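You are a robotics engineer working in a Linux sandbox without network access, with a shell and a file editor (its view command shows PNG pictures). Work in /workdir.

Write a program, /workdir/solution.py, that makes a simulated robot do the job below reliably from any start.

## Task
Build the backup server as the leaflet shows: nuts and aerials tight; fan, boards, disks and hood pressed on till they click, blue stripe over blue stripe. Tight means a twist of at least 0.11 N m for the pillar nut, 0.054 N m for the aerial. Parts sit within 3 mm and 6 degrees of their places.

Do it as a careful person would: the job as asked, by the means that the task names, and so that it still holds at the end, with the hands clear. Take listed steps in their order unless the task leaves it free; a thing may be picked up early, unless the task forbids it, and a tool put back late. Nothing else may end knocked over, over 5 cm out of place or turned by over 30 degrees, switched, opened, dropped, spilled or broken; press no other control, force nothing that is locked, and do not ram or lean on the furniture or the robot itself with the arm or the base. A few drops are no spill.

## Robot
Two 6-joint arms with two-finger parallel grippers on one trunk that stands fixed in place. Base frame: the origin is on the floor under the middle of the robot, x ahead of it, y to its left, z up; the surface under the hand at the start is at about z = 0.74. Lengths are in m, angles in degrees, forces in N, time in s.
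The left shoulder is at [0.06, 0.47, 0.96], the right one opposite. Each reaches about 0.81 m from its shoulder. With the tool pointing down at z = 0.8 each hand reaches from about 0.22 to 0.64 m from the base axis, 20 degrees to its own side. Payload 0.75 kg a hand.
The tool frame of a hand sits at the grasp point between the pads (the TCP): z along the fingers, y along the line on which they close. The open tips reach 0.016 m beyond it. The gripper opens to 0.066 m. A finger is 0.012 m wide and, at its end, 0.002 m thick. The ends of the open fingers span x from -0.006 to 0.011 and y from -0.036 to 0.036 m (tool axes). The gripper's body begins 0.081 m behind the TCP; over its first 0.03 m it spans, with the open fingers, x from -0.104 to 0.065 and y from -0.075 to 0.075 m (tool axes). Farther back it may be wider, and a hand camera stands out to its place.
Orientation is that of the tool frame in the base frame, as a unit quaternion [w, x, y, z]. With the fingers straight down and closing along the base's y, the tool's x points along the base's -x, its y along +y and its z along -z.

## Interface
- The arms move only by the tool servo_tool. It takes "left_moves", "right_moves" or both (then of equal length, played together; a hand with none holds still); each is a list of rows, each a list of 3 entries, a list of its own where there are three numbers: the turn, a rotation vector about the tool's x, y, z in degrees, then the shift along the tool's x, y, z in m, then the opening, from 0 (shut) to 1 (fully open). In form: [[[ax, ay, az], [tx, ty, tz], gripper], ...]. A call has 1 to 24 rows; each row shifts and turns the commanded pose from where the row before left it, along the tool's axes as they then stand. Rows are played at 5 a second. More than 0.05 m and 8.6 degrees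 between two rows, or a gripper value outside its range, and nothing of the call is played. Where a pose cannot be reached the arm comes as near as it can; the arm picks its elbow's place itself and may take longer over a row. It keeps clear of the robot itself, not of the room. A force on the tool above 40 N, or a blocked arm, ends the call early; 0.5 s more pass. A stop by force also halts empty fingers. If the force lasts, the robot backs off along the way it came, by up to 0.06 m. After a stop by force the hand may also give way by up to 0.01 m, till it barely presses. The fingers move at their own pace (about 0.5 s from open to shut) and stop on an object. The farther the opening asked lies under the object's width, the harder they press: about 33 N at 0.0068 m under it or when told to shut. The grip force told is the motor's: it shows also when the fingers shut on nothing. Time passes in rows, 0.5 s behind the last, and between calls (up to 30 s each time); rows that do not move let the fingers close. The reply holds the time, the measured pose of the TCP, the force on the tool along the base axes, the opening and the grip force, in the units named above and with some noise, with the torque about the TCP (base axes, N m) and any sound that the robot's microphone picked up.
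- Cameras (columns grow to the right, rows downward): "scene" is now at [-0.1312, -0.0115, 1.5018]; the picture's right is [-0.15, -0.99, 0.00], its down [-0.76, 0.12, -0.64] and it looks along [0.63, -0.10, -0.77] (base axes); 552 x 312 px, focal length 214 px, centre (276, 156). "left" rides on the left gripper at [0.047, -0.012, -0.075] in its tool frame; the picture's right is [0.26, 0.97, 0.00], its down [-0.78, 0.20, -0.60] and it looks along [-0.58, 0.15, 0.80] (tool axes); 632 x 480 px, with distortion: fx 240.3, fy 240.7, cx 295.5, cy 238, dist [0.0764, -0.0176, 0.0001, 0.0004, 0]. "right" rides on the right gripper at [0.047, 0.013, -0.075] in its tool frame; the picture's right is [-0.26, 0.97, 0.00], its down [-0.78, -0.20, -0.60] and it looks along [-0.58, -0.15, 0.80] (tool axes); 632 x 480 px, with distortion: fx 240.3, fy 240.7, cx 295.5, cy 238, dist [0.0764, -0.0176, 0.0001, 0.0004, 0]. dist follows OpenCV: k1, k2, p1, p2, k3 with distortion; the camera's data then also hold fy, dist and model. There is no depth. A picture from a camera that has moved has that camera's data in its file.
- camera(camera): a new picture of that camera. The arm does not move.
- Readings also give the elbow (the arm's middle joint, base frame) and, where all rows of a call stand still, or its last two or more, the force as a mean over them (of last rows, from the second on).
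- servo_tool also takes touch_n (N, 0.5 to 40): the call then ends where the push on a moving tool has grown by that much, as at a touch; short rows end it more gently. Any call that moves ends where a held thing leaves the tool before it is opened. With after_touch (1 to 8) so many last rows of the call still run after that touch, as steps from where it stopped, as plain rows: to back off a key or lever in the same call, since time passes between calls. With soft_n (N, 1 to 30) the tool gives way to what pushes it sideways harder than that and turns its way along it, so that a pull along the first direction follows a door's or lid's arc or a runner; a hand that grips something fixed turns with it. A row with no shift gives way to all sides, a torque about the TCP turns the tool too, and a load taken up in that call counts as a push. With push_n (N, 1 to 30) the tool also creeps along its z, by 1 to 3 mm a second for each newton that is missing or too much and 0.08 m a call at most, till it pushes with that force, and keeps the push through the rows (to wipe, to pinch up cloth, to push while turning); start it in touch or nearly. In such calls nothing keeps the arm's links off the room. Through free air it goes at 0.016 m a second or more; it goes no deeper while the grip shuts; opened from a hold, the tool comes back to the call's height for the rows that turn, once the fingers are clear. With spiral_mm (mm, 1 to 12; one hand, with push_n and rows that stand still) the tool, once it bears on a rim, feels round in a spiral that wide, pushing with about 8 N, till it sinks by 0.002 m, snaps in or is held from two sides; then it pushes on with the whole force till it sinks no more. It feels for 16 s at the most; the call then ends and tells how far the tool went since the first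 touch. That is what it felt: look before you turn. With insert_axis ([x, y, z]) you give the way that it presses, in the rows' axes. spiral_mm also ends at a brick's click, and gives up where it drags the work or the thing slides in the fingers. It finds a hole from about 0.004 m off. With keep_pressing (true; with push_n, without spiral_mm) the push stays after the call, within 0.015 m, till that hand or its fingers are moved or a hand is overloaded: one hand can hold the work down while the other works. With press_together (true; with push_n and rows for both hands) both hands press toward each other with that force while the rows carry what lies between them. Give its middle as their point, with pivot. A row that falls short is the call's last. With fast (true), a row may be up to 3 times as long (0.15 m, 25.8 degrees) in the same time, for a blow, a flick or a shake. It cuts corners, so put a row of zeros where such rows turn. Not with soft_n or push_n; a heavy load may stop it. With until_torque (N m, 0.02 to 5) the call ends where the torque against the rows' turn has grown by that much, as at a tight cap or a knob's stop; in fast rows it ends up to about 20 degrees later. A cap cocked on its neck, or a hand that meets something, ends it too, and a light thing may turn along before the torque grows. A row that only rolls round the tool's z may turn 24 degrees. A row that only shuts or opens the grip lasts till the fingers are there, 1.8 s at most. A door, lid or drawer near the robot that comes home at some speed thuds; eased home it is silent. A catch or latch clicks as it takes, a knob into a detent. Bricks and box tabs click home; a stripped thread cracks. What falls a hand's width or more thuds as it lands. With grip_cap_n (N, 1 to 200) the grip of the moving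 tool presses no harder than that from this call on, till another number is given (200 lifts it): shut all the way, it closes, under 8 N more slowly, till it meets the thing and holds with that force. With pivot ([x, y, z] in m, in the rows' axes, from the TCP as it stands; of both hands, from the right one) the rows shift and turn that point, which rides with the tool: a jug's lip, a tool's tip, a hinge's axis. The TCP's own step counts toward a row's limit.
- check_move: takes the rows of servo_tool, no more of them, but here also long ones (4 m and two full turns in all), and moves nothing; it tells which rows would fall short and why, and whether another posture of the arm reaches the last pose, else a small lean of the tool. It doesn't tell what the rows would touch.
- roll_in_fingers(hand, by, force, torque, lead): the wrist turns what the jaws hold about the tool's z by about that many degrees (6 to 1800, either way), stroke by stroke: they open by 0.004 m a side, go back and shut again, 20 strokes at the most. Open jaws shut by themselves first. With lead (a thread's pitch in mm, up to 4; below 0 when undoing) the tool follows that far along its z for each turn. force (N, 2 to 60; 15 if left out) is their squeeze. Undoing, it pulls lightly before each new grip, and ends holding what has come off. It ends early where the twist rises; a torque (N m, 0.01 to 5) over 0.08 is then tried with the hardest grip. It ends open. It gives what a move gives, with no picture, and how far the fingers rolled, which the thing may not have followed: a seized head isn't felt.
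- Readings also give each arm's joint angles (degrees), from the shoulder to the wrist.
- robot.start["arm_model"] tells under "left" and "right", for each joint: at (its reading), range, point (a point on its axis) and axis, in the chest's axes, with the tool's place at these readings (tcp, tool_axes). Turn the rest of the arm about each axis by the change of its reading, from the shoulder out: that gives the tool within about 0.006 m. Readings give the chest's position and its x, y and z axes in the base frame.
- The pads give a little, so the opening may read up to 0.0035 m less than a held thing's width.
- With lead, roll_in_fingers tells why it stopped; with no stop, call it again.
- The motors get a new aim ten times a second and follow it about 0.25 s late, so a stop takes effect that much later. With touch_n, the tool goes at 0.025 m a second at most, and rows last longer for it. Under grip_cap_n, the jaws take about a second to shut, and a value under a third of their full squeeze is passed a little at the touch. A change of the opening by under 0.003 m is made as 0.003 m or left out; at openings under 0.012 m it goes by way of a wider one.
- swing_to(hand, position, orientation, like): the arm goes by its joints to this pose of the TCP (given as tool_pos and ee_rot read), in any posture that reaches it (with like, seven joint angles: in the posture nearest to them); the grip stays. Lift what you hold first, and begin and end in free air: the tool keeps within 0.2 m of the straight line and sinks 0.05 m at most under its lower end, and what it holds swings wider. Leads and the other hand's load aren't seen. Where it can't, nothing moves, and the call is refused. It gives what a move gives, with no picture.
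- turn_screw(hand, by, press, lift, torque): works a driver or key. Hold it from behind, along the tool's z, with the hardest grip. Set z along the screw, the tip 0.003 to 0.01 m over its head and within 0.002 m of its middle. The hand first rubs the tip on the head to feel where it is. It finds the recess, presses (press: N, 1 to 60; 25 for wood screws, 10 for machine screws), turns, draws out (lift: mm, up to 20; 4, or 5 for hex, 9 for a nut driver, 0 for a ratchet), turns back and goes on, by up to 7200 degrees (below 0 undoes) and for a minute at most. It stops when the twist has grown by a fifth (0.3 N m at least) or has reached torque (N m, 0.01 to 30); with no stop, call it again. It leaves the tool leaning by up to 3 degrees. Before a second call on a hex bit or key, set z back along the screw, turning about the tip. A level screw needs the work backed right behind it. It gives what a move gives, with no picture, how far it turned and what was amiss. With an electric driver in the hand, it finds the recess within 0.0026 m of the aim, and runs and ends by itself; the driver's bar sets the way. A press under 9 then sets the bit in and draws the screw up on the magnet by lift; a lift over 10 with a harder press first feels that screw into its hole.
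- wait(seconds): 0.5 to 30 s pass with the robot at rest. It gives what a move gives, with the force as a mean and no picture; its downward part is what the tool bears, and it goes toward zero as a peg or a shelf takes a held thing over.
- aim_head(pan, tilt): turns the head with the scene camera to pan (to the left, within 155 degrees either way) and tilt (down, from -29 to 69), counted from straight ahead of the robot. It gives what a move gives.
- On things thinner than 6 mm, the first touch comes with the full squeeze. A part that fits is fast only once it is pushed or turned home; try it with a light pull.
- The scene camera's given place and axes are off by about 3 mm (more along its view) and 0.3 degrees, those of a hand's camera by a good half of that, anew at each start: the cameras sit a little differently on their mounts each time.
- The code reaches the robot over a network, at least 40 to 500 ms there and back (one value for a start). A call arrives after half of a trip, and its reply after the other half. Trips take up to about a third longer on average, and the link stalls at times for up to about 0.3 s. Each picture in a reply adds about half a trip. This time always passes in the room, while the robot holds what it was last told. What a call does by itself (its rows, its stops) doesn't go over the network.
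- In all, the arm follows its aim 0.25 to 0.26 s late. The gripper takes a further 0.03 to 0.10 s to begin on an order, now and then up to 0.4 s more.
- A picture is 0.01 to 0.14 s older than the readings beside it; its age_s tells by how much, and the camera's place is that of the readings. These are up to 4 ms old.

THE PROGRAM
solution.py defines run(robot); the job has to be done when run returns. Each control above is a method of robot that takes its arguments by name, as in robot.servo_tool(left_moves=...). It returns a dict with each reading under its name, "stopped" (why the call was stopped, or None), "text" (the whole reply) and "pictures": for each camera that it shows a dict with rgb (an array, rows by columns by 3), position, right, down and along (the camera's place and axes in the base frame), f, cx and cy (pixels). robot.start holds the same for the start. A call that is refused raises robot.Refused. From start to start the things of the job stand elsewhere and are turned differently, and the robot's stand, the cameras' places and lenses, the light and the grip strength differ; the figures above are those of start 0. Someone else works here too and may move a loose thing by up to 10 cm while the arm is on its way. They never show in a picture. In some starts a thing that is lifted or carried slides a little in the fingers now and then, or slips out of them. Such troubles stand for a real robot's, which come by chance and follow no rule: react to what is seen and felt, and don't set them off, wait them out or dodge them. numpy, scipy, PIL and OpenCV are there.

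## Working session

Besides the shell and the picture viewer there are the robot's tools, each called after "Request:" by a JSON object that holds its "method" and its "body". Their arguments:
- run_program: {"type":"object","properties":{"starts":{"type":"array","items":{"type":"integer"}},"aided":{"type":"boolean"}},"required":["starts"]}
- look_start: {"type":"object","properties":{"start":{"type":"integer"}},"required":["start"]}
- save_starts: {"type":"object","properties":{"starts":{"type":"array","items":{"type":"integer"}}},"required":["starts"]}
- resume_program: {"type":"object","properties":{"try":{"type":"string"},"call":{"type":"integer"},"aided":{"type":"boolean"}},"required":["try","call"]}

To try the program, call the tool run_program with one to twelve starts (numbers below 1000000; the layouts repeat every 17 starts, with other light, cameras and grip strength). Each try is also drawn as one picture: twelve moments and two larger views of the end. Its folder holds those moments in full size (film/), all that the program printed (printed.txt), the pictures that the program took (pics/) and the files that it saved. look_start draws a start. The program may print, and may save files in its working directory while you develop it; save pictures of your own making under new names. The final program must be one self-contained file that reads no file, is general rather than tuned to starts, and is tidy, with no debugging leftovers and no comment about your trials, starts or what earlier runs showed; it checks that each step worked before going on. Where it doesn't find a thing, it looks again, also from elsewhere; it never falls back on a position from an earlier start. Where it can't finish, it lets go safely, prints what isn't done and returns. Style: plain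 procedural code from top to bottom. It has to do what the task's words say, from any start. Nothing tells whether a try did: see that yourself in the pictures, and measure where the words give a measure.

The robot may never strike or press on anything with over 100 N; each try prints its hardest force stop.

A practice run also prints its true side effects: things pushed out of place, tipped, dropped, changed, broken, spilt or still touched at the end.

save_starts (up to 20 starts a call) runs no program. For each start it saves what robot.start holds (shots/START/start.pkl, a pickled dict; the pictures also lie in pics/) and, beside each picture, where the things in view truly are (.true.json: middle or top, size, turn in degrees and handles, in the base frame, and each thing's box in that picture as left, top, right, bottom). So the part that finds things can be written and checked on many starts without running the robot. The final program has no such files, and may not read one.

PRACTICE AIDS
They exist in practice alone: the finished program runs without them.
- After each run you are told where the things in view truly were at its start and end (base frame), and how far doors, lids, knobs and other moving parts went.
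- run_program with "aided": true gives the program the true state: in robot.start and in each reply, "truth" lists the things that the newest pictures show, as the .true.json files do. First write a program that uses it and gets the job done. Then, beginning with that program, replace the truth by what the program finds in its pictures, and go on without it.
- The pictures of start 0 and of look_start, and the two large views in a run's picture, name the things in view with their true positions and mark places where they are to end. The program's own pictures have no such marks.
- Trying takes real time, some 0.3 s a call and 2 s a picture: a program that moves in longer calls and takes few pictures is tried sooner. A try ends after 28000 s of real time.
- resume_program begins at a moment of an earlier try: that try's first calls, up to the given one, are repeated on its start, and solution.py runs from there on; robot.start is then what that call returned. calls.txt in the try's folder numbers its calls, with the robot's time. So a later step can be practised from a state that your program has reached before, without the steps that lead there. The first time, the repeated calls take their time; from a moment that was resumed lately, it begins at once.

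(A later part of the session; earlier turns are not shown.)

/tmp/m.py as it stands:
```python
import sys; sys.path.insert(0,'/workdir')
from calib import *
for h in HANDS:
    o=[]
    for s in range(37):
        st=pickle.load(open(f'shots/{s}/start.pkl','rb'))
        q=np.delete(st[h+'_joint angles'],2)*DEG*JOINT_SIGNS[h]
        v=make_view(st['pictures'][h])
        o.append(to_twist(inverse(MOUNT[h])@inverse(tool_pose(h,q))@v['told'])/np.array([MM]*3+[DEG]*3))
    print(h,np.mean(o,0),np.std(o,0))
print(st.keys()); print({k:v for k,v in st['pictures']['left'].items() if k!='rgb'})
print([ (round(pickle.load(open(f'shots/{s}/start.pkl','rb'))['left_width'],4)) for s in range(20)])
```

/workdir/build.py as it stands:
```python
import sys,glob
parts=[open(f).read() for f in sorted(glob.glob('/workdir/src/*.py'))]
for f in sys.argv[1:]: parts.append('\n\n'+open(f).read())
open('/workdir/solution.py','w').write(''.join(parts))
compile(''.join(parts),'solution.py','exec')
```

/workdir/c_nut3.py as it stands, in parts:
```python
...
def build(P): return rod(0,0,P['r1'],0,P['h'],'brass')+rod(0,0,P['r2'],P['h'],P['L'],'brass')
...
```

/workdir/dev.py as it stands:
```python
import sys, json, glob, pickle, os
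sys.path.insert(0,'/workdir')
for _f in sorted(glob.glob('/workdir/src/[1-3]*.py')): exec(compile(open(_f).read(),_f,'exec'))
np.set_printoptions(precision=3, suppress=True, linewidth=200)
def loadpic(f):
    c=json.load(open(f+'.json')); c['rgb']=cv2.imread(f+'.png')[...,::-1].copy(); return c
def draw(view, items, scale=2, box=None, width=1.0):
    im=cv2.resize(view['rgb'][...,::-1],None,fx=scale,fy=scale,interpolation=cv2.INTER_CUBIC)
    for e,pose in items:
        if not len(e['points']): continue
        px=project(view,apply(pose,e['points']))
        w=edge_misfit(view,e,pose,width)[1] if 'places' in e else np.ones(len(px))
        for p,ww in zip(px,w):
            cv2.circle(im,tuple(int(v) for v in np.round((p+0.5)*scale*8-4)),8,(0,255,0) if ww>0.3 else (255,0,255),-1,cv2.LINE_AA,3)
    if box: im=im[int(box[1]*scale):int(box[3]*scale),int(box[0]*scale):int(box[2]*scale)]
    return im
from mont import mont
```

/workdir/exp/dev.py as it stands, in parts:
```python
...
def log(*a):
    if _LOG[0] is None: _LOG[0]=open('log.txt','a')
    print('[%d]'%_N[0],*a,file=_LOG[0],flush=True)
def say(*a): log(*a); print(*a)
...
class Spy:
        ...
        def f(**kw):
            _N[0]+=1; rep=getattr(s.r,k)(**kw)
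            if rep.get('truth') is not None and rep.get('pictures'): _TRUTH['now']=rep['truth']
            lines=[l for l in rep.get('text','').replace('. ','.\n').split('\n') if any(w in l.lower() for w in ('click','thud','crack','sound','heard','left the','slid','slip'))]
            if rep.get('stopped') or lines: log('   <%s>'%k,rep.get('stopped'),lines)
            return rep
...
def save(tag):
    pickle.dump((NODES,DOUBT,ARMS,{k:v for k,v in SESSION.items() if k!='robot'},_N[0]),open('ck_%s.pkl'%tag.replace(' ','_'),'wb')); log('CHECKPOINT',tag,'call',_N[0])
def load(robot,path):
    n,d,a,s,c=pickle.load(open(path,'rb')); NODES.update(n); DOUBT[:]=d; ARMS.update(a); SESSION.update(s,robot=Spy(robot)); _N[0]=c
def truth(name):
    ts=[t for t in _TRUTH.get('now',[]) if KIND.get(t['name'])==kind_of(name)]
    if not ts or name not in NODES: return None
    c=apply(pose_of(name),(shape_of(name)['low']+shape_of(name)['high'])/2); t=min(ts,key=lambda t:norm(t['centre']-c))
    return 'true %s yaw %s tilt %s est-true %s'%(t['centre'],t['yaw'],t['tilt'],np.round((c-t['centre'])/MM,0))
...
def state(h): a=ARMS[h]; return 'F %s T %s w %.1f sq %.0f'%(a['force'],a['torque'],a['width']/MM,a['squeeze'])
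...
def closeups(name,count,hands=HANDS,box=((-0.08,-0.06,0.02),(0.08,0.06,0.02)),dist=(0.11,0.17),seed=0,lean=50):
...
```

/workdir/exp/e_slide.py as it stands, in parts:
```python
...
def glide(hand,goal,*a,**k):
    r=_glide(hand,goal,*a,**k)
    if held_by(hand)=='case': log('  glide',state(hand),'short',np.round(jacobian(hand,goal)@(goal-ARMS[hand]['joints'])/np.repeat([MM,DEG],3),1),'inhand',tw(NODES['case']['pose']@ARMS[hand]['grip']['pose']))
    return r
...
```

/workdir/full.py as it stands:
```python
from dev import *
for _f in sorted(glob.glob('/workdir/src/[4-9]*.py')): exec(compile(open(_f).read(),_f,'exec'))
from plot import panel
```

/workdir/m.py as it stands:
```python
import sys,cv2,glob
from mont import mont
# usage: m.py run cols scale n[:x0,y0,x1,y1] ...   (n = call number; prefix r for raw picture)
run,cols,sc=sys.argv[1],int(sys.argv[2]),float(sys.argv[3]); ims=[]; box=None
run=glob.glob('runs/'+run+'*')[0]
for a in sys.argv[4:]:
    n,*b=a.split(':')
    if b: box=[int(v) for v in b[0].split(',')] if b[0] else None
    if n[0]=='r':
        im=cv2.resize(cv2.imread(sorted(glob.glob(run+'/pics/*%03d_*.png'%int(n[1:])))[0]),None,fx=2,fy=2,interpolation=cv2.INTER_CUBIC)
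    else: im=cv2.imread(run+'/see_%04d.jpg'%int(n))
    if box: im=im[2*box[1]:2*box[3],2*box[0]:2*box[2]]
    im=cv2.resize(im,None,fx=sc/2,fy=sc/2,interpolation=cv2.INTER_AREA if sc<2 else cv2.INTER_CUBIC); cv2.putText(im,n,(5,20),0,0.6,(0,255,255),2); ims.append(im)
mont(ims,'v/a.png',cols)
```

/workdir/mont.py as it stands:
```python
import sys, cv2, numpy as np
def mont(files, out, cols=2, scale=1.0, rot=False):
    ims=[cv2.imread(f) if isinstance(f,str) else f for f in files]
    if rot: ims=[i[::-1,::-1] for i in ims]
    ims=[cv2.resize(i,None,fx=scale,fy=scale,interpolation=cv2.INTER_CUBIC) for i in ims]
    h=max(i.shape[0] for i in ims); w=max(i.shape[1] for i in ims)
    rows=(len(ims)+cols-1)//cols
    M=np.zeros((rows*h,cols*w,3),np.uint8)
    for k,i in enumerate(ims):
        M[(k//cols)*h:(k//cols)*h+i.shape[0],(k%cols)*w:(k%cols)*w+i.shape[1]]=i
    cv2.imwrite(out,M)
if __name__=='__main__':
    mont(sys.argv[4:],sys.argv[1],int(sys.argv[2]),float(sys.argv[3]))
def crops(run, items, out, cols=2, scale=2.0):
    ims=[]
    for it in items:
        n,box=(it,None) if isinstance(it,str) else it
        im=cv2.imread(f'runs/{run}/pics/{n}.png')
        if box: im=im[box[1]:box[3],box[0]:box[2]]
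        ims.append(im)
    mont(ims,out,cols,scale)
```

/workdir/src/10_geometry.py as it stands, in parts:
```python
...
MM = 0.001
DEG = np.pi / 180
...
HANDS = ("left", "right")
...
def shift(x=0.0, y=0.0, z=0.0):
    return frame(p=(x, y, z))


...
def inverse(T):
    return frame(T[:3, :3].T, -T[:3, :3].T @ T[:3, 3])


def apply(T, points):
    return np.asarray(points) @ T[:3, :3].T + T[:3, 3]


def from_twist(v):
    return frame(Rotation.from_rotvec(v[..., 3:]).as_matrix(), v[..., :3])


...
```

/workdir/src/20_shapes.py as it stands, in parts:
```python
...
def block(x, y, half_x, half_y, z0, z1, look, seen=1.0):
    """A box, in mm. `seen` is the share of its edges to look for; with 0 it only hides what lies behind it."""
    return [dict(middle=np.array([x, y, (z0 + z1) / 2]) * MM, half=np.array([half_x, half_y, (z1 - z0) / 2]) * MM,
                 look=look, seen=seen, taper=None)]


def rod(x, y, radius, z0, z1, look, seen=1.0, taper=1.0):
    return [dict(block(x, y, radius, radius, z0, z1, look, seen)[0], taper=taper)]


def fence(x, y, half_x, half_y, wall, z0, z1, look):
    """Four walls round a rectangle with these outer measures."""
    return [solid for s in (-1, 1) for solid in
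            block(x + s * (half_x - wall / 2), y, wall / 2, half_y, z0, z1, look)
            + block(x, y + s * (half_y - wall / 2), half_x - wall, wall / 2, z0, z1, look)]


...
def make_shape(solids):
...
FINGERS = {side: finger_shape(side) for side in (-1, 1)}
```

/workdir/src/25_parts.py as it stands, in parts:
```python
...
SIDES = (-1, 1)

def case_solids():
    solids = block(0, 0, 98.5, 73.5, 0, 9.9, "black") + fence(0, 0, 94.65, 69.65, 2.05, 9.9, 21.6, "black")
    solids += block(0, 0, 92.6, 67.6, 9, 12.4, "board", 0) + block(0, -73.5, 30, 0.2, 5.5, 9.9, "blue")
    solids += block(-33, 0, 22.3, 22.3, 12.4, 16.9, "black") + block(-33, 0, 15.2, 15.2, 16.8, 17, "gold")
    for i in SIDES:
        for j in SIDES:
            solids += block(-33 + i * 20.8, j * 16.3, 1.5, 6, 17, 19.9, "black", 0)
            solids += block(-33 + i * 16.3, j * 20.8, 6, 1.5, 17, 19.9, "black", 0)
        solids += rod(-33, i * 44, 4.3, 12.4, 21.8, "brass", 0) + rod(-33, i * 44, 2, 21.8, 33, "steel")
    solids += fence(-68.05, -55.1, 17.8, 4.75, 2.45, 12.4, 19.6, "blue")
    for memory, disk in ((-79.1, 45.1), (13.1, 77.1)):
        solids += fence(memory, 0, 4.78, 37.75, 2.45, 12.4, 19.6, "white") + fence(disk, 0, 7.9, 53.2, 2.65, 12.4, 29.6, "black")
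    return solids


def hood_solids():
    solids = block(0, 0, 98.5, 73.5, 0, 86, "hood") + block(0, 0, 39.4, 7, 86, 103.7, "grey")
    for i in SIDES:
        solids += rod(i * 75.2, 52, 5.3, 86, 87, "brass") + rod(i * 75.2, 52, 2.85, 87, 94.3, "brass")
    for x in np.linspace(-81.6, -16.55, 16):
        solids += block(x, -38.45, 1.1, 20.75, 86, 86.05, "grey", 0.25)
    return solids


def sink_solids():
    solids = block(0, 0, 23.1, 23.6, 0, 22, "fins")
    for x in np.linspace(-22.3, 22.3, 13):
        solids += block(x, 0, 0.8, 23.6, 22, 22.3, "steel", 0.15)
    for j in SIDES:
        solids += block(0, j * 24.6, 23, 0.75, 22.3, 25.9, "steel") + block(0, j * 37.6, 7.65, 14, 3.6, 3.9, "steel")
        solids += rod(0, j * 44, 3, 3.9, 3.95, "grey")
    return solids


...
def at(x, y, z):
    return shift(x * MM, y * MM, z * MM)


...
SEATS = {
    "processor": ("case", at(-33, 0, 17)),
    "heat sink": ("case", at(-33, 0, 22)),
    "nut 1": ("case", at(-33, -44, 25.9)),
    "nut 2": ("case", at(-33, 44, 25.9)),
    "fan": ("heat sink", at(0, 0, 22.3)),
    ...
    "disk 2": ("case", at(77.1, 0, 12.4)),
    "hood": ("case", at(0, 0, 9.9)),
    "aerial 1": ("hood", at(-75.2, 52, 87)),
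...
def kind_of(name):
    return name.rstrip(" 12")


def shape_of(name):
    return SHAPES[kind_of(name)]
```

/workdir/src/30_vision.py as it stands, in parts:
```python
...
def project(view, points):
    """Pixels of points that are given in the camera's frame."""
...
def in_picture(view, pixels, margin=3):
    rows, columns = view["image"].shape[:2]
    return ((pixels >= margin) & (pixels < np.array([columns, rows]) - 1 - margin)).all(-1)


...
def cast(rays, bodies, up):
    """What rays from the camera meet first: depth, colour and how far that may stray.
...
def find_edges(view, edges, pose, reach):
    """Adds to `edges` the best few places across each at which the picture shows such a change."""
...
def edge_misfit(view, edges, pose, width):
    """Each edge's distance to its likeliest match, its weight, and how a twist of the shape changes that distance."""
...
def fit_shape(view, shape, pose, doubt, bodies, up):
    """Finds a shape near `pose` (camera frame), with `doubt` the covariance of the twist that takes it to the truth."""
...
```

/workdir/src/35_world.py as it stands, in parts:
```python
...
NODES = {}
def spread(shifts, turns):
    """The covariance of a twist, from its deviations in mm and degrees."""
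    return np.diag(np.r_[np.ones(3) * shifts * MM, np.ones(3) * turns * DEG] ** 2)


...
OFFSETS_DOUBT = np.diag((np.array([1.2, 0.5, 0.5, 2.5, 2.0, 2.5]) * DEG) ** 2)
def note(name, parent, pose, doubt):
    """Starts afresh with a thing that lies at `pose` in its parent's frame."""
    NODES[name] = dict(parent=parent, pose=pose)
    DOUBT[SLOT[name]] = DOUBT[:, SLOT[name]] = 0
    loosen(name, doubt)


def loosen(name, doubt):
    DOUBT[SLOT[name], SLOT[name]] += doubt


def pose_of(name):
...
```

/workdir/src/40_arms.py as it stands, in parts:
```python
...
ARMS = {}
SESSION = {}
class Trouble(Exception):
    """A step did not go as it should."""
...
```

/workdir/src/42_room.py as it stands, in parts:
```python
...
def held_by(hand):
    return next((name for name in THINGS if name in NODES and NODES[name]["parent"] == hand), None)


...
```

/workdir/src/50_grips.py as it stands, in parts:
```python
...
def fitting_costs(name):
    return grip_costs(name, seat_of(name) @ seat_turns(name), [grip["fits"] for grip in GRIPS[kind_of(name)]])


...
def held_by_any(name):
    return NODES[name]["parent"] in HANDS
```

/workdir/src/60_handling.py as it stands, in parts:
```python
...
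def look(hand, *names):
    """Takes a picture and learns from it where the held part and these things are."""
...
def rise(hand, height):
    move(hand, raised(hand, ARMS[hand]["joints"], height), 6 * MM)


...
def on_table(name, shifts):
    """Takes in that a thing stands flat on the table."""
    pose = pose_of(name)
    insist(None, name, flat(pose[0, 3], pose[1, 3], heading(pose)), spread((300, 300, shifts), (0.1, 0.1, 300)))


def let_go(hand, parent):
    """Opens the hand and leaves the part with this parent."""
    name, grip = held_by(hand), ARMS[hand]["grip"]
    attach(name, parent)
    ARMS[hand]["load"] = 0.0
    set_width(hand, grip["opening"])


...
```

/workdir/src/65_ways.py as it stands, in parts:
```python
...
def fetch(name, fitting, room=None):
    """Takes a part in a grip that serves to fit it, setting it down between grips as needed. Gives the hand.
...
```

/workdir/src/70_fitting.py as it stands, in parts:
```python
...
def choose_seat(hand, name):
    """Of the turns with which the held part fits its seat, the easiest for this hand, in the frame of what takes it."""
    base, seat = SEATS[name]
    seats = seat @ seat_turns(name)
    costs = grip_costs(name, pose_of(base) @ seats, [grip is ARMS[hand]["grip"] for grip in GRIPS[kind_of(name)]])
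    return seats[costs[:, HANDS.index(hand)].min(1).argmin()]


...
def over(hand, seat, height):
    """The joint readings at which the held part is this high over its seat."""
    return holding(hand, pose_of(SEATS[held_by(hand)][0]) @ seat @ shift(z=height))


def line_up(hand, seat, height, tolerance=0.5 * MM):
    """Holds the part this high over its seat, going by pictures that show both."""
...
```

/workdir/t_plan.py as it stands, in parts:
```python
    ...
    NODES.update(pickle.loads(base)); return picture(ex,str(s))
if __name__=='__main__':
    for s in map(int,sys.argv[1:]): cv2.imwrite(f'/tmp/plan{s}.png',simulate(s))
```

View /workdir/v/a.png

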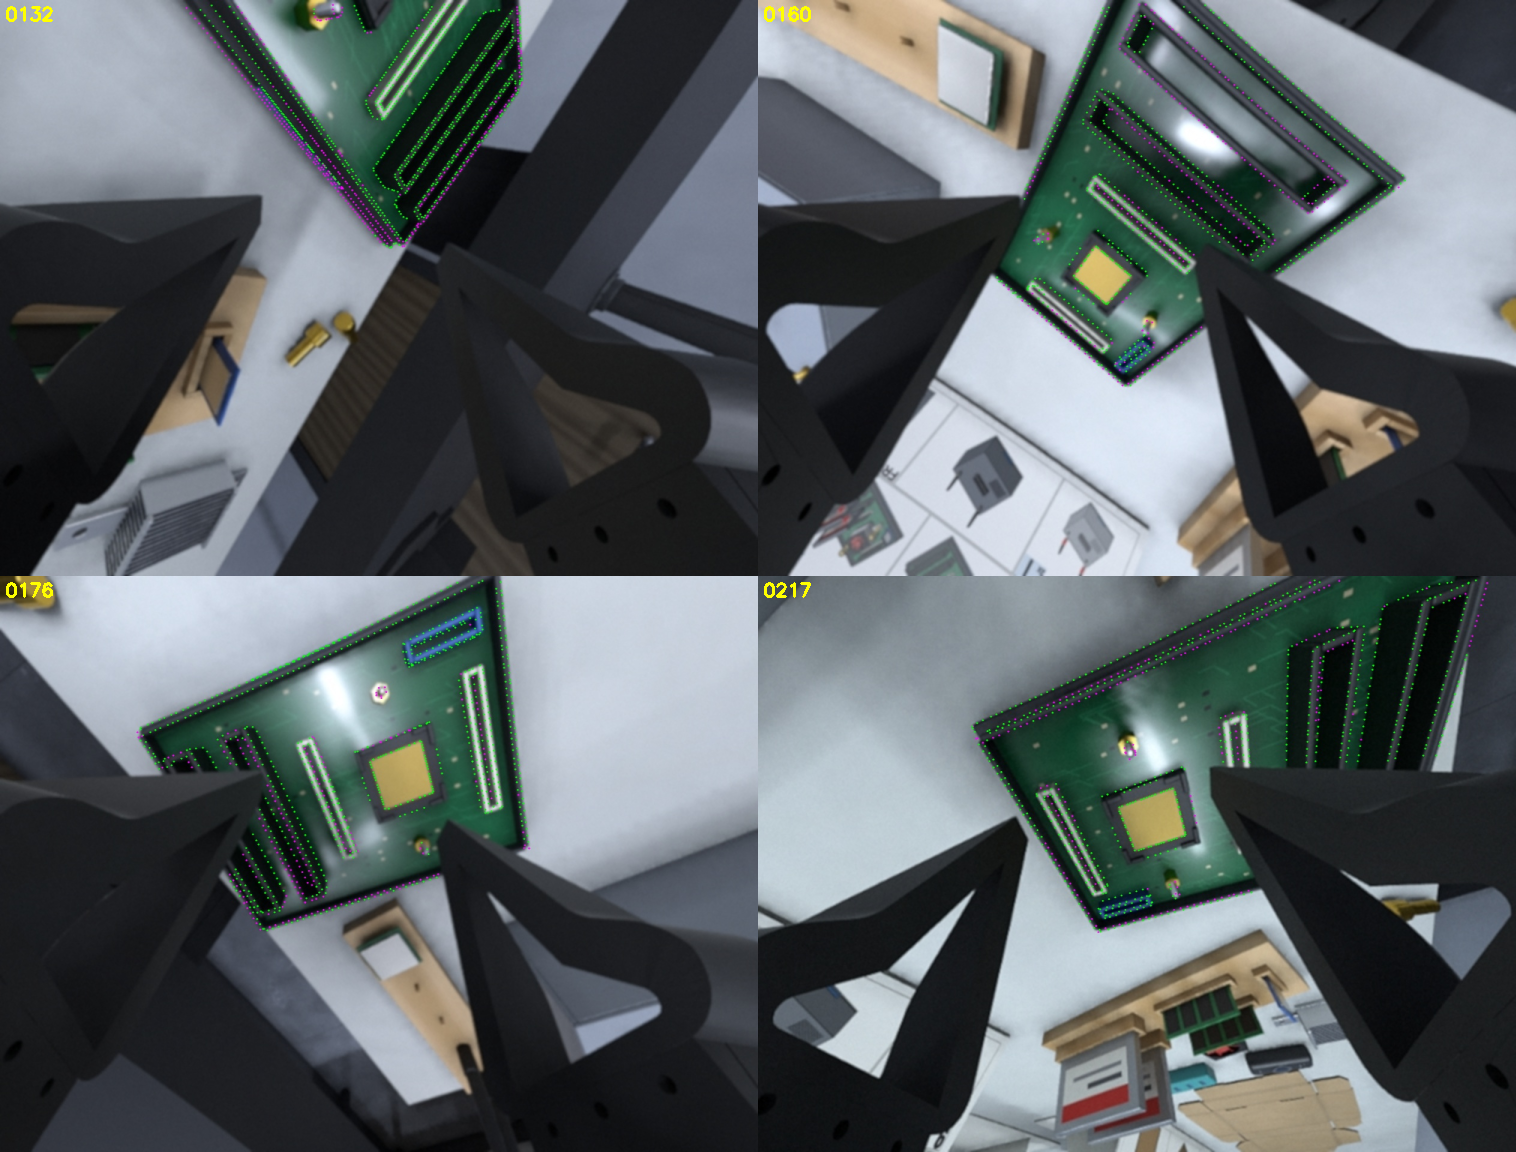

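```bash
cd /workdir; cat > cal2.py <<'EOF'
from full import *
def items_of(path,name):
    out=[]
    for v,cam,poses,tool in pickle.load(open(path,'rb')):
        rel={n:inverse(cam)@P for n,P in poses.items()}
        out.append(dict(v=v,up=cam[2,:3],pose=rel[name],rel=rel,fing=[(FINGERS[s],tool@shift(y=s*v['width']/2)) for s in SIDES],name=name))
    return out
def calibrate(build,P,items,iters=4,fixed=(),hide=(),D=spread(1,0.5),free=0.02,wide=2):
    names=[n for n in P if n not in fixed]
    for it in range(iters):
        base=build(P); shape=make_shape(base); H=np.eye(len(names))/9*0.2; b=np.zeros(len(names))
        M=np.array([[s['middle'],s['half']] for s in base])
        dM=[(np.array([[s['middle'],s['half']] for s in build({**P,n:P[n]+0.01})])-M)/0.01 for n in names]; sh=[]
        for I in items:
            v=I['v']; bodies=I['fing']+[(shape_of(n),T) for n,T in I['rel'].items() if n!=I['name'] and n not in hide]
            I['fit']=f=fit_shape(v,shape,I['pose'],D,bodies,I['up'])
            if f is None or f['share']<0.3 or len(f['edges']['points'])<30: continue
            I['pose']=f['pose']; sh.append(f['share']); e=f['edges']
            find_edges(v,e,f['pose'],7 if it<wide else 3)
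            g,w,J=edge_misfit(v,e,f['pose'],3 if it<wide/2 else 1.8 if it<wide else 1)
            u=(e['points']-M[e['owner'],0])/M[e['owner'],1]
            Jp=np.stack([((d[e['owner'],0]+u*d[e['owner'],1])*J[:,:3]).sum(1) for d in dM],1)
            A=J.T@(J*w[:,None])+np.linalg.inv(D)*free; B=J.T@(Jp*w[:,None])
            H+=Jp.T@(Jp*w[:,None])-B.T@np.linalg.solve(A,B); b+=Jp.T@(w*g)-B.T@np.linalg.solve(A,J.T@(w*g))
        d=np.linalg.solve(H,b)
        for n,x in zip(names,d): P[n]=round(P[n]+float(np.clip(x*1.3,-1.5,1.5)),2)
        print(it,len(sh),'/',len(items),'share',np.round(np.mean(sh),3),'step',np.abs(d).max().round(2),flush=True)
    print(P); print('loose',{n:round(float(x),2) for n,x in zip(names,np.sqrt(np.diag(np.linalg.inv(H)))) if x>0.15})
def show(items,idx,at_=(0,0,0),r=70,scale=3,cols=3,out='v/a.png',dots=True):
    ims=[]
    for i in idx:
        I=items[i]; c=project(I['v'],apply(I['pose'],np.array(at_)*MM)); c=np.clip(c,r,(632-r,480-r))
        ims.append(draw(I['v'],[(I['fit']['edges'],I['pose'])] if dots and I.get('fit') else [],scale,(c[0]-r,c[1]-r,c[0]+r,c[1]+r)))
    mont(ims,out,cols,1)
def nearest(items,p,n=6):
    sc=[]
    for I in items:
        q=apply(I['pose'],np.array(p)*MM); ok=in_picture(I['v'],project(I['v'],q),20) and cast((q/q[2])[None],I['fing'],I['up'])[0][0]>q[2]
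        sc.append(q[2] if ok else 9)
    return list(np.argsort(sc)[:n])
EOF
cat > c3.py <<'EOF'
from cal2 import *
def case(p):
    s =block(0,0,98.5,73.5,p['base_0'],p['base_z'],'black')
    s+=fence(0,0,p['wall_a'],p['wall_b'],p['wall_t'],p['base_z'],p['wall_z'],'black')
    s+=block(0,0,p['wall_a']-p['wall_t'],p['wall_b']-p['wall_t'],p['base_z']-1,p['pcb_z'],'board',0)
    s+=block(0,-73.5,p['str_a'],0.2,p['str_0'],p['str_1'],'blue')
    s+=block(p['g_x'],0,p['so_a'],p['so_a'],p['pcb_z'],16.9,'black')
    s+=block(p['g_x'],0,p['g_a'],p['g_a'],16.8,17,'gold')
    for i in (-1,1):
        for j in (-1,1):
            s+=block(p['g_x']+i*(p['so_a']-1.5),j*(p['so_a']-6),1.5,6,17,p['gu_z'],'black',0)
            s+=block(p['g_x']+i*(p['so_a']-6),j*(p['so_a']-1.5),6,1.5,17,p['gu_z'],'black',0)
        s+=rod(p['g_x'],i*p['st_b'],4.3,p['pcb_z'],p['hex_z'],'brass',0)
        s+=rod(p['g_x'],i*p['st_b'],p['st_r'],p['hex_z'],p['st_z'],'steel')
    for n in ('m0','m1'): s+=fence(p[n+'_x'],p['m_y'],p['m_a'],p['m_b'],p['m_t'],p['pcb_z'],p['m_z'],'white')
    s+=fence(p['w_x'],p['w_y'],p['w_a'],p['w_b'],p['w_t'],p['pcb_z'],p['w_z'],'blue')
    for n in ('b0','b1'): s+=fence(p[n+'_x'],p['b_y'],p['b_a'],p['b_b'],p['b_t'],p['pcb_z'],p['b_z'],'black')
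    return s
P={'base_0':2.6,'base_z': 9.9, 'wall_a': 94.58, 'wall_b': 69.6, 'wall_t': 2.05, 'wall_z': 21.6, 'pcb_z': 12.4, 'str_a': 29.44, 'str_0': 5.5, 'str_1': 9.9, 'g_x': -32.98, 'so_a': 22.27, 'g_a': 15.18, 'gu_z': 19.9, 'st_b': 44.1, 'hex_z': 21.8, 'st_r': 2, 'st_z': 33, 'm0_x': -79.16, 'm1_x': 13.12, 'm_y': -0.04, 'm_a': 4.78, 'm_b': 37.72, 'm_t': 2.46, 'm_z': 19.6, 'w_x': -68.09, 'w_y': -55.17, 'w_a': 17.77, 'w_b': 4.73, 'w_t': 2.37, 'w_z': 19.6, 'b0_x': 45.15, 'b1_x': 77.16, 'b_y': -0.09, 'b_a': 7.87, 'b_b': 53.22, 'b_t': 2.65, 'b_z': 29.6}
items=items_of('runs/024_start11/close_case.pkl','case')
calibrate(case,P,items,4,fixed=('gu_z',))
idx=nearest(items,(-33,-44,25),3); show(items,idx,(-45,-40,22),55,4,3,'v/b.png',False)
show(items,nearest(items,(60,-50,25),3),(60,-50,25),55,4,3,'v/c.png',False)
mont(['v/b.png','v/c.png'],'v/a.png',1)
pickle.dump(items,open('/tmp/items_case.pkl','wb'))
EOF
python3 c3.py
```

```text
0 32 / 32 share 0.633 step 0.89
1 32 / 32 share 0.644 step 1.31
2 32 / 32 share 0.652 step 0.9
3 32 / 32 share 0.655 step 0.93
{'base_0': 2.36, 'base_z': 8.6, 'wall_a': 94.59, 'wall_b': 69.63, 'wall_t': 2.21, 'wall_z': 21.25, 'pcb_z': 12.28, 'str_a': 30.56, 'str_0': 5.12, 'str_1': 8.41, 'g_x': -33.11, 'so_a': 22.13, 'g_a': 15.15, 'gu_z': 19.9, 'st_b': 43.93, 'hex_z': 21.58, 'st_r': 1.43, 'st_z': 32.46, 'm0_x': -79.09, 'm1_x': 12.87, 'm_y': -0.05, 'm_a': 4.8, 'm_b': 37.67, 'm_t': 2.49, 'm_z': 19.46, 'w_x': -68.19, 'w_y': -55.07, 'w_a': 17.87, 'w_b': 4.85, 'w_t': 2.64, 'w_z': 19.44, 'b0_x': 44.92, 'b1_x': 76.91, 'b_y': -0.02, 'b_a': 7.83, 'b_b': 53.19, 'b_t': 2.49, 'b_z': 29.49}
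loose {'base_0': 0.28, 'str_a': 3.6, 'str_0': 1.0, 'str_1': 0.21, 'hex_z': 0.2}
```

View /workdir/v/a.png

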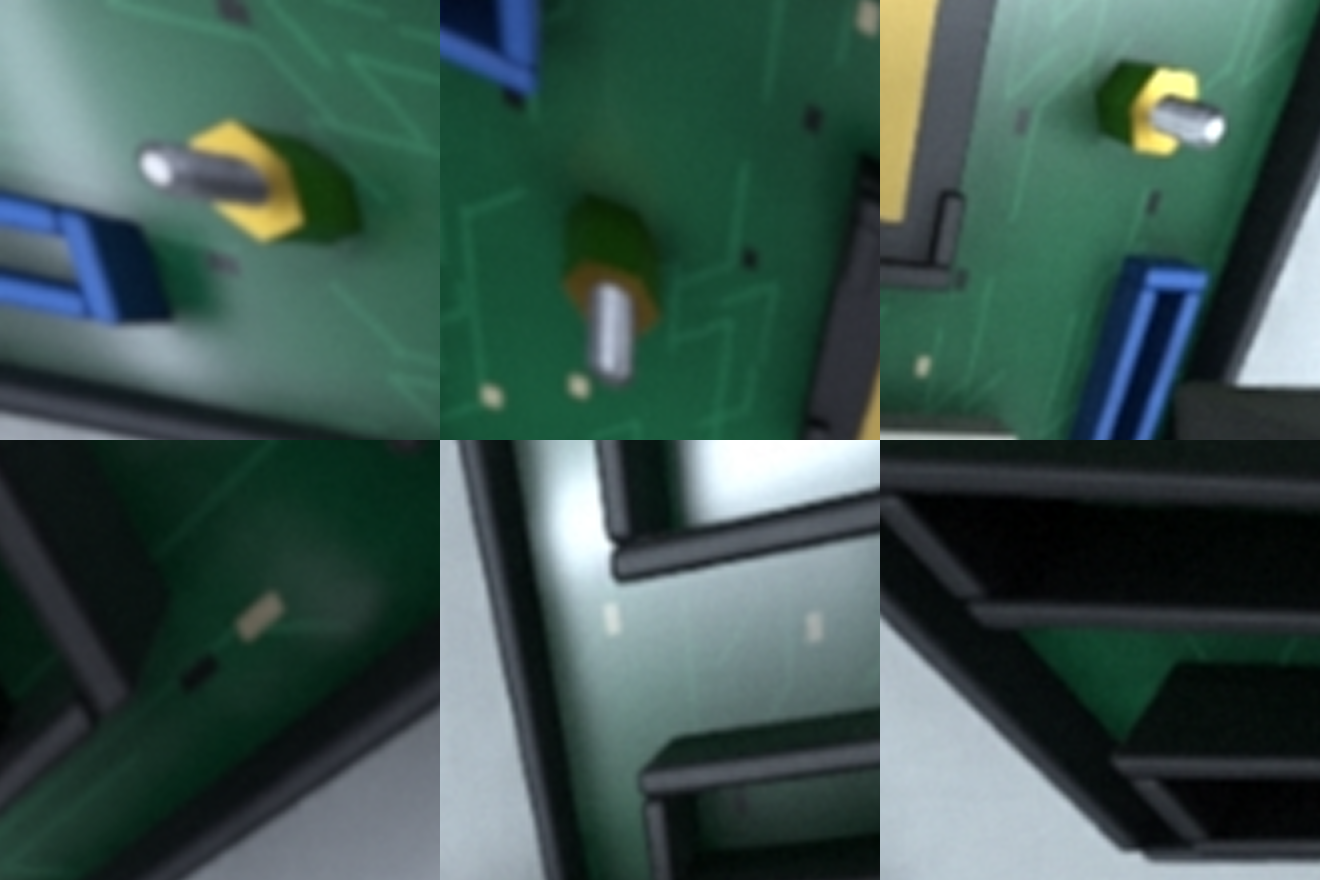

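```bash
cd /workdir; python3 - <<'EOF'
p='/workdir/src/25_parts.py'; s=open(p).read()
a=s.index('def case_solids'); b=s.index('def hood_solids')
s=s[:a]+'''def case_solids():
    solids = block(0, 0, 98.5, 73.5, 2.3, 8.7, "black") + fence(0, 0, 94.6, 69.6, 2.2, 8.7, 21.3, "black")
    solids += block(0, 0, 92.4, 67.4, 8, 12.3, "board", 0) + block(0, -73.5, 30, 0.2, 5, 8.5, "blue")
    solids += block(-33, 0, 22.15, 22.15, 12.3, 16.9, "black") + block(-33, 0, 15.15, 15.15, 16.8, 17, "gold")
    for i in SIDES:
        for j in SIDES:
            solids += block(-33 + i * 20.9, j * 16.2, 1.25, 6, 17, 19.9, "black", 0)
            solids += block(-33 + i * 16.2, j * 20.9, 6, 1.25, 17, 19.9, "black", 0)
        solids += rod(-33, i * 44, 4.3, 12.3, 21.6, "brass", 0) + rod(-33, i * 44, 1.6, 21.6, 32.6, "steel")
    solids += fence(-68.1, -55, 17.85, 4.85, 2.55, 12.3, 19.5, "blue")
    for memory, disk in ((-79, 45), (13, 77)):
        solids += fence(memory, 0, 4.8, 37.7, 2.5, 12.3, 19.5, "white") + fence(disk, 0, 7.85, 53.2, 2.5, 12.3, 29.5, "black")
    return solids


'''+s[b:]
for o,n in (('-68.05, -55.1','-68.05, -55'),('-79.1','-79'),('13.1','13'),('45.1','45'),('77.1','77'),('at(0, 0, 9.9)','at(0, 0, 8.7)'),('14, 3.6, 3.9, "steel")','14, 1, 3.9, "steel")')): s=s.replace(o,n)
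open(p,'w').write(s)
p='/workdir/src/50_grips.py'; s=open(p).read()
for o,n in (('-79.1','-79'),('13.1','13'),('45.1','45'),('77.1','77')): s=s.replace(o,n)
open(p,'w').write(s)
EOF
cat >> src/70_fitting.py <<'EOF'


# How far over its seat a part first meets what guides it (mm).
ENTRIES = {"processor": 3, "heat sink": 11, "nut": 7, "fan": 3.6, "wireless card": 7.1, "memory": 7.1, "disk": 17.1, "hood": 12.6,
           "aerial": 7.3}


def downward(hand, force):
    """The wrench that pushes the held part straight down."""
    arm = apply(pose_of(held_by(hand)), np.zeros(3)) - pose_of(hand)[:3, 3]
    return np.r_[-force * Z, np.cross(arm, -force * Z)]


def enter(hand, seat, entry):
    """Touches the part down lightly, each time a little elsewhere, till it goes in."""
    name = held_by(hand)
    correction = np.zeros(6)
    for attempt in range(20):
        aim = seat @ from_twist(correction)
        if attempt:
            glide(hand, over(hand, aim, entry + 3 * MM), 3)
        if attempt % 4 == 3:
            look(hand, SEATS[name][0])
        glide(hand, over(hand, aim, entry - 3 * MM), 5, downward(hand, 2))
        off = off_seat(name, seat)
        if off[2] < entry - 2 * MM:
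            return
        correction -= 0.4 * off * (1, 1, 0, 0, 0, 1)
    raise Trouble("the " + name + " does not go in")
EOF
cat > exp/e_fit.py <<'EOF'
def rel(n,seat): t=_off(n,seat); return np.round(np.r_[t[:3]/MM,t[3:]/DEG],1)
_off=off_seat
def off_seat(n,seat): log('   off',rel(n,seat),state(NODES[n]['parent']) if held_by_any(n) else ''); return _off(n,seat)
def down(h,n,seat,f,z=0):
    r=glide(h,over(h,seat,z),3,downward(h,f)); log(' push',f,rel(n,seat),state(h),r or '')
def run(robot):
    load(robot,'/workdir/runs/022_start11/ck_done_processor.pkl'); loosen('case',spread((1,1,3),0.3))
    for h in HANDS: loosen(h+' joints',0.02*OFFSETS_DOUBT)
    on_table('case',0.1); note('processor','case',SEATS['processor'][1],spread(0.3,0.3))
    for n in ('heat sink','wireless card','memory 1','memory 2','disk 1','disk 2'):
        h=fetch(n,fitting_costs(n)); save('held '+n); e=ENTRIES[kind_of(n)]*MM
        seat=choose_seat(h,n); line_up(h,seat,e+3*MM,0.8*MM); log(n,'lined',rel(n,seat),state(h)); save('lined '+n)
        enter(h,seat,e)
        for f in ((2,5) if n=='heat sink' else (2,6,10,14,18,22,26)):
            down(h,n,seat,f,max(_off(n,seat)[2]-4*MM,0) if f>2 else 0)
            if 'click' in SESSION['text']: break
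        glide(h,ARMS[h]['joints'],1); look(h,'case'); log(' seen',rel(n,seat),truth(n))
        let_go(h,'case'); rise(h,0.03); loosen(n,spread(1,1)); look(h,'case',n); say(n,' left',rel(n,seat),truth(n)); save('done '+n)
EOF
python3 build.py exp/dev.py exp/e_fit.py
```

```text
(no output)
```

Request:
{"method": "resume_program", "body": {"try": "022_start11", "call": 163, "aided": true}}

```text
start 11: the program crashed; ended at 422 s after 45 calls; force stops 0; side effects: none; picture: runs/025_start11/film.png
truly, at the start (base frame, m): server case middle [0.526, 0.024, 0.757], turned -92.0 degrees; processor middle [0.3, -0.076, 0.764], turned -87.0 degrees; heat sink middle [0.3, 0.107, 0.753], turned -88.0 degrees; pillar nut middle [0.272, 0.22, 0.747], turned 148.0 degrees; pillar nut middle [0.237, 0.202, 0.747], turned -156.0 degrees; cooling fan middle [0.311, -0.007, 0.746], turned -86.0 degrees; memory module middle [0.401, 0.262, 0.769], turned -79.0 degrees; memory module middle [0.41, 0.219, 0.769], turned -79.0 degrees; wireless card middle [0.344, 0.228, 0.77], turned -79.0 degrees; hard disk middle [0.516, 0.285, 0.789], turned -79.0 degrees; hard disk middle [0.525, 0.241, 0.789], turned -79.0 degrees; server hood middle [0.48, -0.185, 0.792], turned -1.0 degrees; aerial middle [0.308, -0.213, 0.796], turned -87.0 degrees; aerial middle [0.31, -0.258, 0.796], turned -87.0 degrees; slotted holder middle [0.454, 0.25, 0.754], turned -79.0 degrees; peg holder middle [0.305, -0.163, 0.751], turned -87.0 degrees
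truly, at the end (base frame, m): server case middle [0.332, 0.041, 0.757], turned 171.0 degrees; heat sink middle [0.366, 0.036, 0.775], turned -9.0 degrees; pillar nut middle [0.272, 0.22, 0.747], turned 148.0 degrees; pillar nut middle [0.237, 0.202, 0.747], turned -156.0 degrees; cooling fan middle [0.425, 0.356, 0.746], turned -165.0 degrees; memory module middle [0.401, 0.262, 0.769], turned -79.0 degrees; memory module middle [0.41, 0.219, 0.769], turned -79.0 degrees; wireless card middle [0.344, 0.228, 0.77], turned -79.0 degrees; hard disk middle [0.516, 0.285, 0.789], turned -79.0 degrees; hard disk middle [0.525, 0.241, 0.789], turned -79.0 degrees; server hood middle [0.48, -0.185, 0.792], turned -1.0 degrees; aerial middle [0.308, -0.213, 0.796], turned -87.0 degrees; aerial middle [0.31, -0.258, 0.796], turned -87.0 degrees; slotted holder middle [0.454, 0.25, 0.754], turned -79.0 degrees; webcam middle [0.375, 0.425, 0.749], turned -6.0 degrees; usb hub middle [0.505, 0.43, 0.748], turned 5.0 degrees
truly, parts that move: brown pizza box left front ear turns from 90 (shut) to 0 (open) degrees: -0 at the start, -0 to -0 on the way, -0 at the end; brown pizza box inner wall turns from 90 (shut) to 0 (open) degrees: -0 at the start, -0 to -0 on the way, -0 at the end; brown pizza box front wall turns from 90 (shut) to 0 (open) degrees: -0 at the start, -0 to -0 on the way, -0 at the end; brown pizza box left side turns from 90 (shut) to 0 (open) degrees: -0 at the start, -0 to -0 on the way, -0 at the end; brown pizza box right front ear turns from 90 (shut) to 0 (open) degrees: -0 at the start, -0 to -0 on the way, -0 at the end
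heat sink  left [-0.6  0.   0.4  0.5 -0.2  0. ] true [0.366, 0.036, 0.775] yaw -9.0 tilt 0 est-true [ 3. -3.  0.]
Traceback (most recent call last):
  File "solution.py", line 1887, in run
    h=fetch(n,fitting_costs(n)); save('held '+n); e=ENTRIES[kind_of(n)]*MM
  File "solution.py", line 1720, in fetch
    pick(hand, name, stance, grip)
    ~~~~^^^^^^^^^^^^^^^^^^^^^^^^^^
  File "solution.py", line 1854, in g
    log(fname,*[d(x) for x in a]); t=time.time(); r=f(*a,**k)
                                                    ~^^^^^^^^
  File "solution.py", line 1634, in pick
    look(hand, name)
    ~~~~^^^^^^^^^^^^
  File "solution.py", line 1602, in look
    raise Astray(name)
<run_path>.Astray: wireless card
```

```bash
cd /workdir; cut -c1-170 runs/025_start11/log.txt | tail -26; python3 m.py 025 2 2 208:130,40,480,330 r$(ls runs/025_start11/pics | tail -1 | cut -d_ -f1)
```

```text
[179] CHECKPOINT held heat sink call 179
[183]    see heat sink True share 0.57 n 534 surprise 1.1 [-0.  -0.2  0.3  0.1  0.   0. ]
[183]    see case True share 0.65 n 791 surprise 0.7 [-1.2  0.2  0.1 -0.1  0.2  0.1]
[185]    see heat sink True share 0.60 n 525 surprise 0.5 [ 0.  -0.1  0.1  0.1 -0.   0. ]
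[185]    see case True share 0.62 n 719 surprise 1.1 [-0.1 -0.2  0.2  0.   0.   0.1]
[192]    see heat sink True share 0.58 n 522 surprise 0.1 [ 0. -0. -0. -0. -0. -0.]
[192]    see case True share 0.64 n 705 surprise 0.8 [-0.   0.1 -0.1 -0.  -0.  -0. ]
[194] heat sink lined [ 0.3 -0.1 14.  -0.  -0.1  0.1] F [-4.   4.6  1.6] T [-0.02  0.    0.01] w 45.1 sq 33
[194] CHECKPOINT lined heat sink call 194
[195]    off [ 1.  -0.8  4.4  0.   0.1  0. ] F [ 1.2 -1.5  0.5] T [0.01 0.   0.01] w 45.1 sq 33
[196]  push 2 [-0.6 -0.   0.1  0.   0.2  0. ] F [-0.6  0.9  7.1] T [ 0.05  0.17 -0.14] w 45.1 sq 33 
[197]  push 5 [-0.3  0.1  0.1  0.1 -0.1  0.2] F [-3.1  3.3  5.9] T [ 0.15 -0.06  0.  ] w 45.1 sq 33 
[199]    see heat sink True share 0.56 n 539 surprise 0.9 [ 0.   0.1  0.1  0.3  0.  -0.1]
[199]    see case True share 0.67 n 659 surprise 0.8 [ 0.1 -0.1  0.1 -0.  -0.   0. ]
[199]  seen [-0.8 -0.1 -0.2  0.4 -0.1  0.2] true [0.366, 0.036, 0.775] yaw -9.0 tilt 0 est-true [ 3. -3. -0.]
[199] let_go left case
[200]    let_go done 2s F [ 2.6 -3.9 -1.7] T [0.03 0.05 0.07] w 56.2 sq 0
[202]    see case True share 0.63 n 843 surprise 1.0 [ 0.1  0.3 -0.  -0.   0.  -0. ]
[202]    see heat sink True share 0.59 n 594 surprise 0.6 [ 0.1  0.1  0.5  0.1 -0.  -0.2]
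[202] heat sink  left [-0.6  0.   0.4  0.5 -0.2  0. ] true [0.366, 0.036, 0.775] yaw -9.0 tilt 0 est-true [ 3. -3.  0.]
[202] CHECKPOINT done heat sink call 202
[202] next_hop wireless card . .
[202]    next_hop done 0s 
[202] pick left wireless card [347 226 754 -79   0] lean 0 w 4
[208]    see wireless card False share 0.34 n 72 surprise 1.2 [-1.2 -0.3 -0.  -0.9  0.  -0.6]
[208]    see wireless card False share 0.38 n 69 surprise 1.8 [-5.5 -0.   0.2 -0.5 -0.1 -1. ]
```

View /workdir/v/a.png

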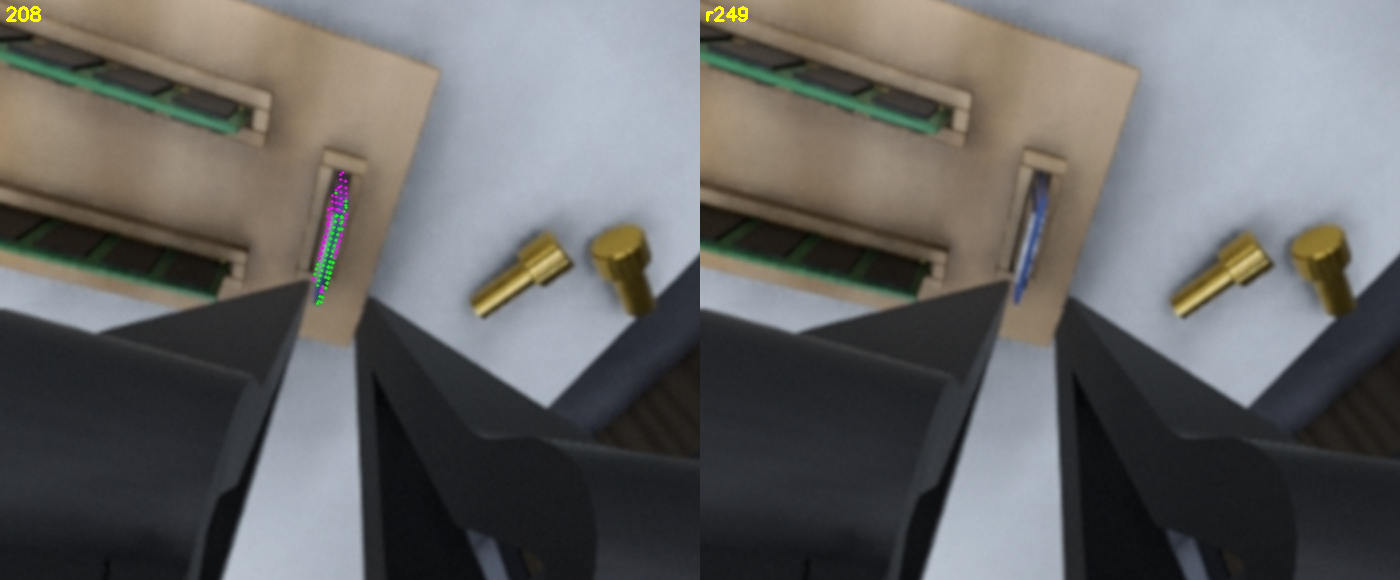

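```bash
cd /workdir; cat > exp/e_close.py <<'EOF'
def run(robot):
    load(robot,'/workdir/runs/021_start11/ck_case.pkl'); loosen('case',spread((1,1,3),0.3))
    for h in HANDS: loosen(h+' joints',0.02*OFFSETS_DOUBT)
    on_table('case',0.1)
    closeups('card holder',22,('left',),((-0.02,-0.12,0.03),(0.02,0.07,0.05)),(0.11,0.15),lean=65)
    closeups('heat sink',8,('left',),((-0.01,-0.01,0.01),(0.01,0.01,0.02)),(0.10,0.14),lean=65)
    closeups('fan',8,('left',),((-0.01,-0.01,0.01),(0.01,0.01,0.012)),(0.10,0.14),lean=65)
    closeups('peg holder',14,('right',),((-0.09,-0.01,0.02),(0.09,0.01,0.07)),(0.10,0.15),lean=65)
    closeups('hood',14,('right',),((-0.08,-0.06,0.05),(0.08,0.06,0.09)),(0.11,0.2),lean=70)
EOF
python3 build.py exp/dev.py exp/e_close.py
```

```text
(no output)
```

Request:
{"method": "resume_program", "body": {"try": "021_start11", "call": 122}}

```text
start 11: the program ran to its end; ended at 777 s after 243 calls; force stops 0; side effects: none; picture: runs/026_start11/film.png
truly, at the start (base frame, m): server case middle [0.526, 0.024, 0.757], turned -92.0 degrees; processor middle [0.3, -0.076, 0.764], turned -87.0 degrees; heat sink middle [0.3, 0.107, 0.753], turned -88.0 degrees; pillar nut middle [0.272, 0.22, 0.747], turned 148.0 degrees; pillar nut middle [0.237, 0.202, 0.747], turned -156.0 degrees; cooling fan middle [0.311, -0.007, 0.746], turned -86.0 degrees; memory module middle [0.401, 0.262, 0.769], turned -79.0 degrees; memory module middle [0.41, 0.219, 0.769], turned -79.0 degrees; wireless card middle [0.344, 0.228, 0.77], turned -79.0 degrees; hard disk middle [0.516, 0.285, 0.789], turned -79.0 degrees; hard disk middle [0.525, 0.241, 0.789], turned -79.0 degrees; server hood middle [0.48, -0.185, 0.792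], turned -1.0 degrees; aerial middle [0.308, -0.213, 0.796], turned -87.0 degrees; aerial middle [0.31, -0.258, 0.796], turned -87.0 degrees; slotted holder middle [0.454, 0.25, 0.754], turned -79.0 degrees; peg holder middle [0.305, -0.163, 0.751], turned -87.0 degrees
truly, at the end (base frame, m): server case middle [0.332, 0.041, 0.757], turned 171.0 degrees; processor middle [0.3, -0.076, 0.764], turned -87.0 degrees; heat sink middle [0.307, 0.344, 0.753], turned -90.0 degrees; cooling fan middle [0.492, 0.364, 0.746], turned -164.0 degrees; memory module middle [0.401, 0.262, 0.769], turned -79.0 degrees; memory module middle [0.41, 0.219, 0.769], turned -79.0 degrees; hard disk middle [0.516, 0.285, 0.789], turned -79.0 degrees; hard disk middle [0.525, 0.241, 0.789], turned -79.0 degrees; server hood middle [0.48, -0.185, 0.792], turned -1.0 degrees; aerial middle [0.308, -0.213, 0.796], turned -87.0 degrees; aerial middle [0.31, -0.258, 0.796], turned -87.0 degrees; peg holder middle [0.305, -0.163, 0.751], turned -87.0 degrees; webcam middle [0.375, 0.425, 0.749], turned -6.0 degrees; brown pizza box left front ear middle [0.328, 0.581, 0.741], turned to -0.0 degrees (shut 90.0, open 0.0); brown pizza box inner wall middle [0.435, 0.524, 0.741], turned to -0.0 degrees (shut 90.0, open 0.0); brown pizza box front wall middle [0.435, 0.581, 0.741], turned to -0.0 degrees (shut 90.0, open 0.0)
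truly, parts that move: brown pizza box inner wall turns from 90 (shut) to 0 (open) degrees: -0 at the start, -0 to -0 on the way, -0 at the end; brown pizza box left front ear turns from 90 (shut) to 0 (open) degrees: -0 at the start, -0 to -0 on the way, -0 at the end; brown pizza box front wall turns from 90 (shut) to 0 (open) degrees: -0 at the start, -0 to -0 on the way, -0 at the end; brown pizza box right front ear turns from 90 (shut) to 0 (open) degrees: -0 at the start, -0 to -0 on the way, -0 at the end; brown pizza box wall top turns from 90 (shut) to 0 (open) degrees: -0 at the start, -0 to -0 on the way, -0 at the end; brown pizza box left side turns from 90 (shut) to 0 (open) degrees: -0 at the start, -0 to -0 on the way, -0 at the end
```

```bash
cd /workdir; cat > c4.py <<'EOF'
from cal2 import *
R='runs/026_start11/'
def sub(items,part):
    out=[]
    for I in items: out.append(dict(I,name=part,pose=I['rel'][part]))
    return out
if __name__=='__main__':
    C=items_of(R+'close_card_holder.pkl','card holder'); Pg=items_of(R+'close_peg_holder.pkl','peg holder')
    rows=[]
    for items,part,p,r in ((C,'wireless card',(0,0,18),60),(C,'memory 1',(0,0,18),90),(C,'disk 2',(0,0,40),120)):
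        S=sub(items,part); idx=nearest(S,p,8)[::2]; show(S,idx,p,r,180/r,4,'v/b.png',False); rows.append(cv2.imread('v/b.png'))
    mont(rows,'v/a.png',1)
EOF
python3 c4.py
```

```text
(no output)
```

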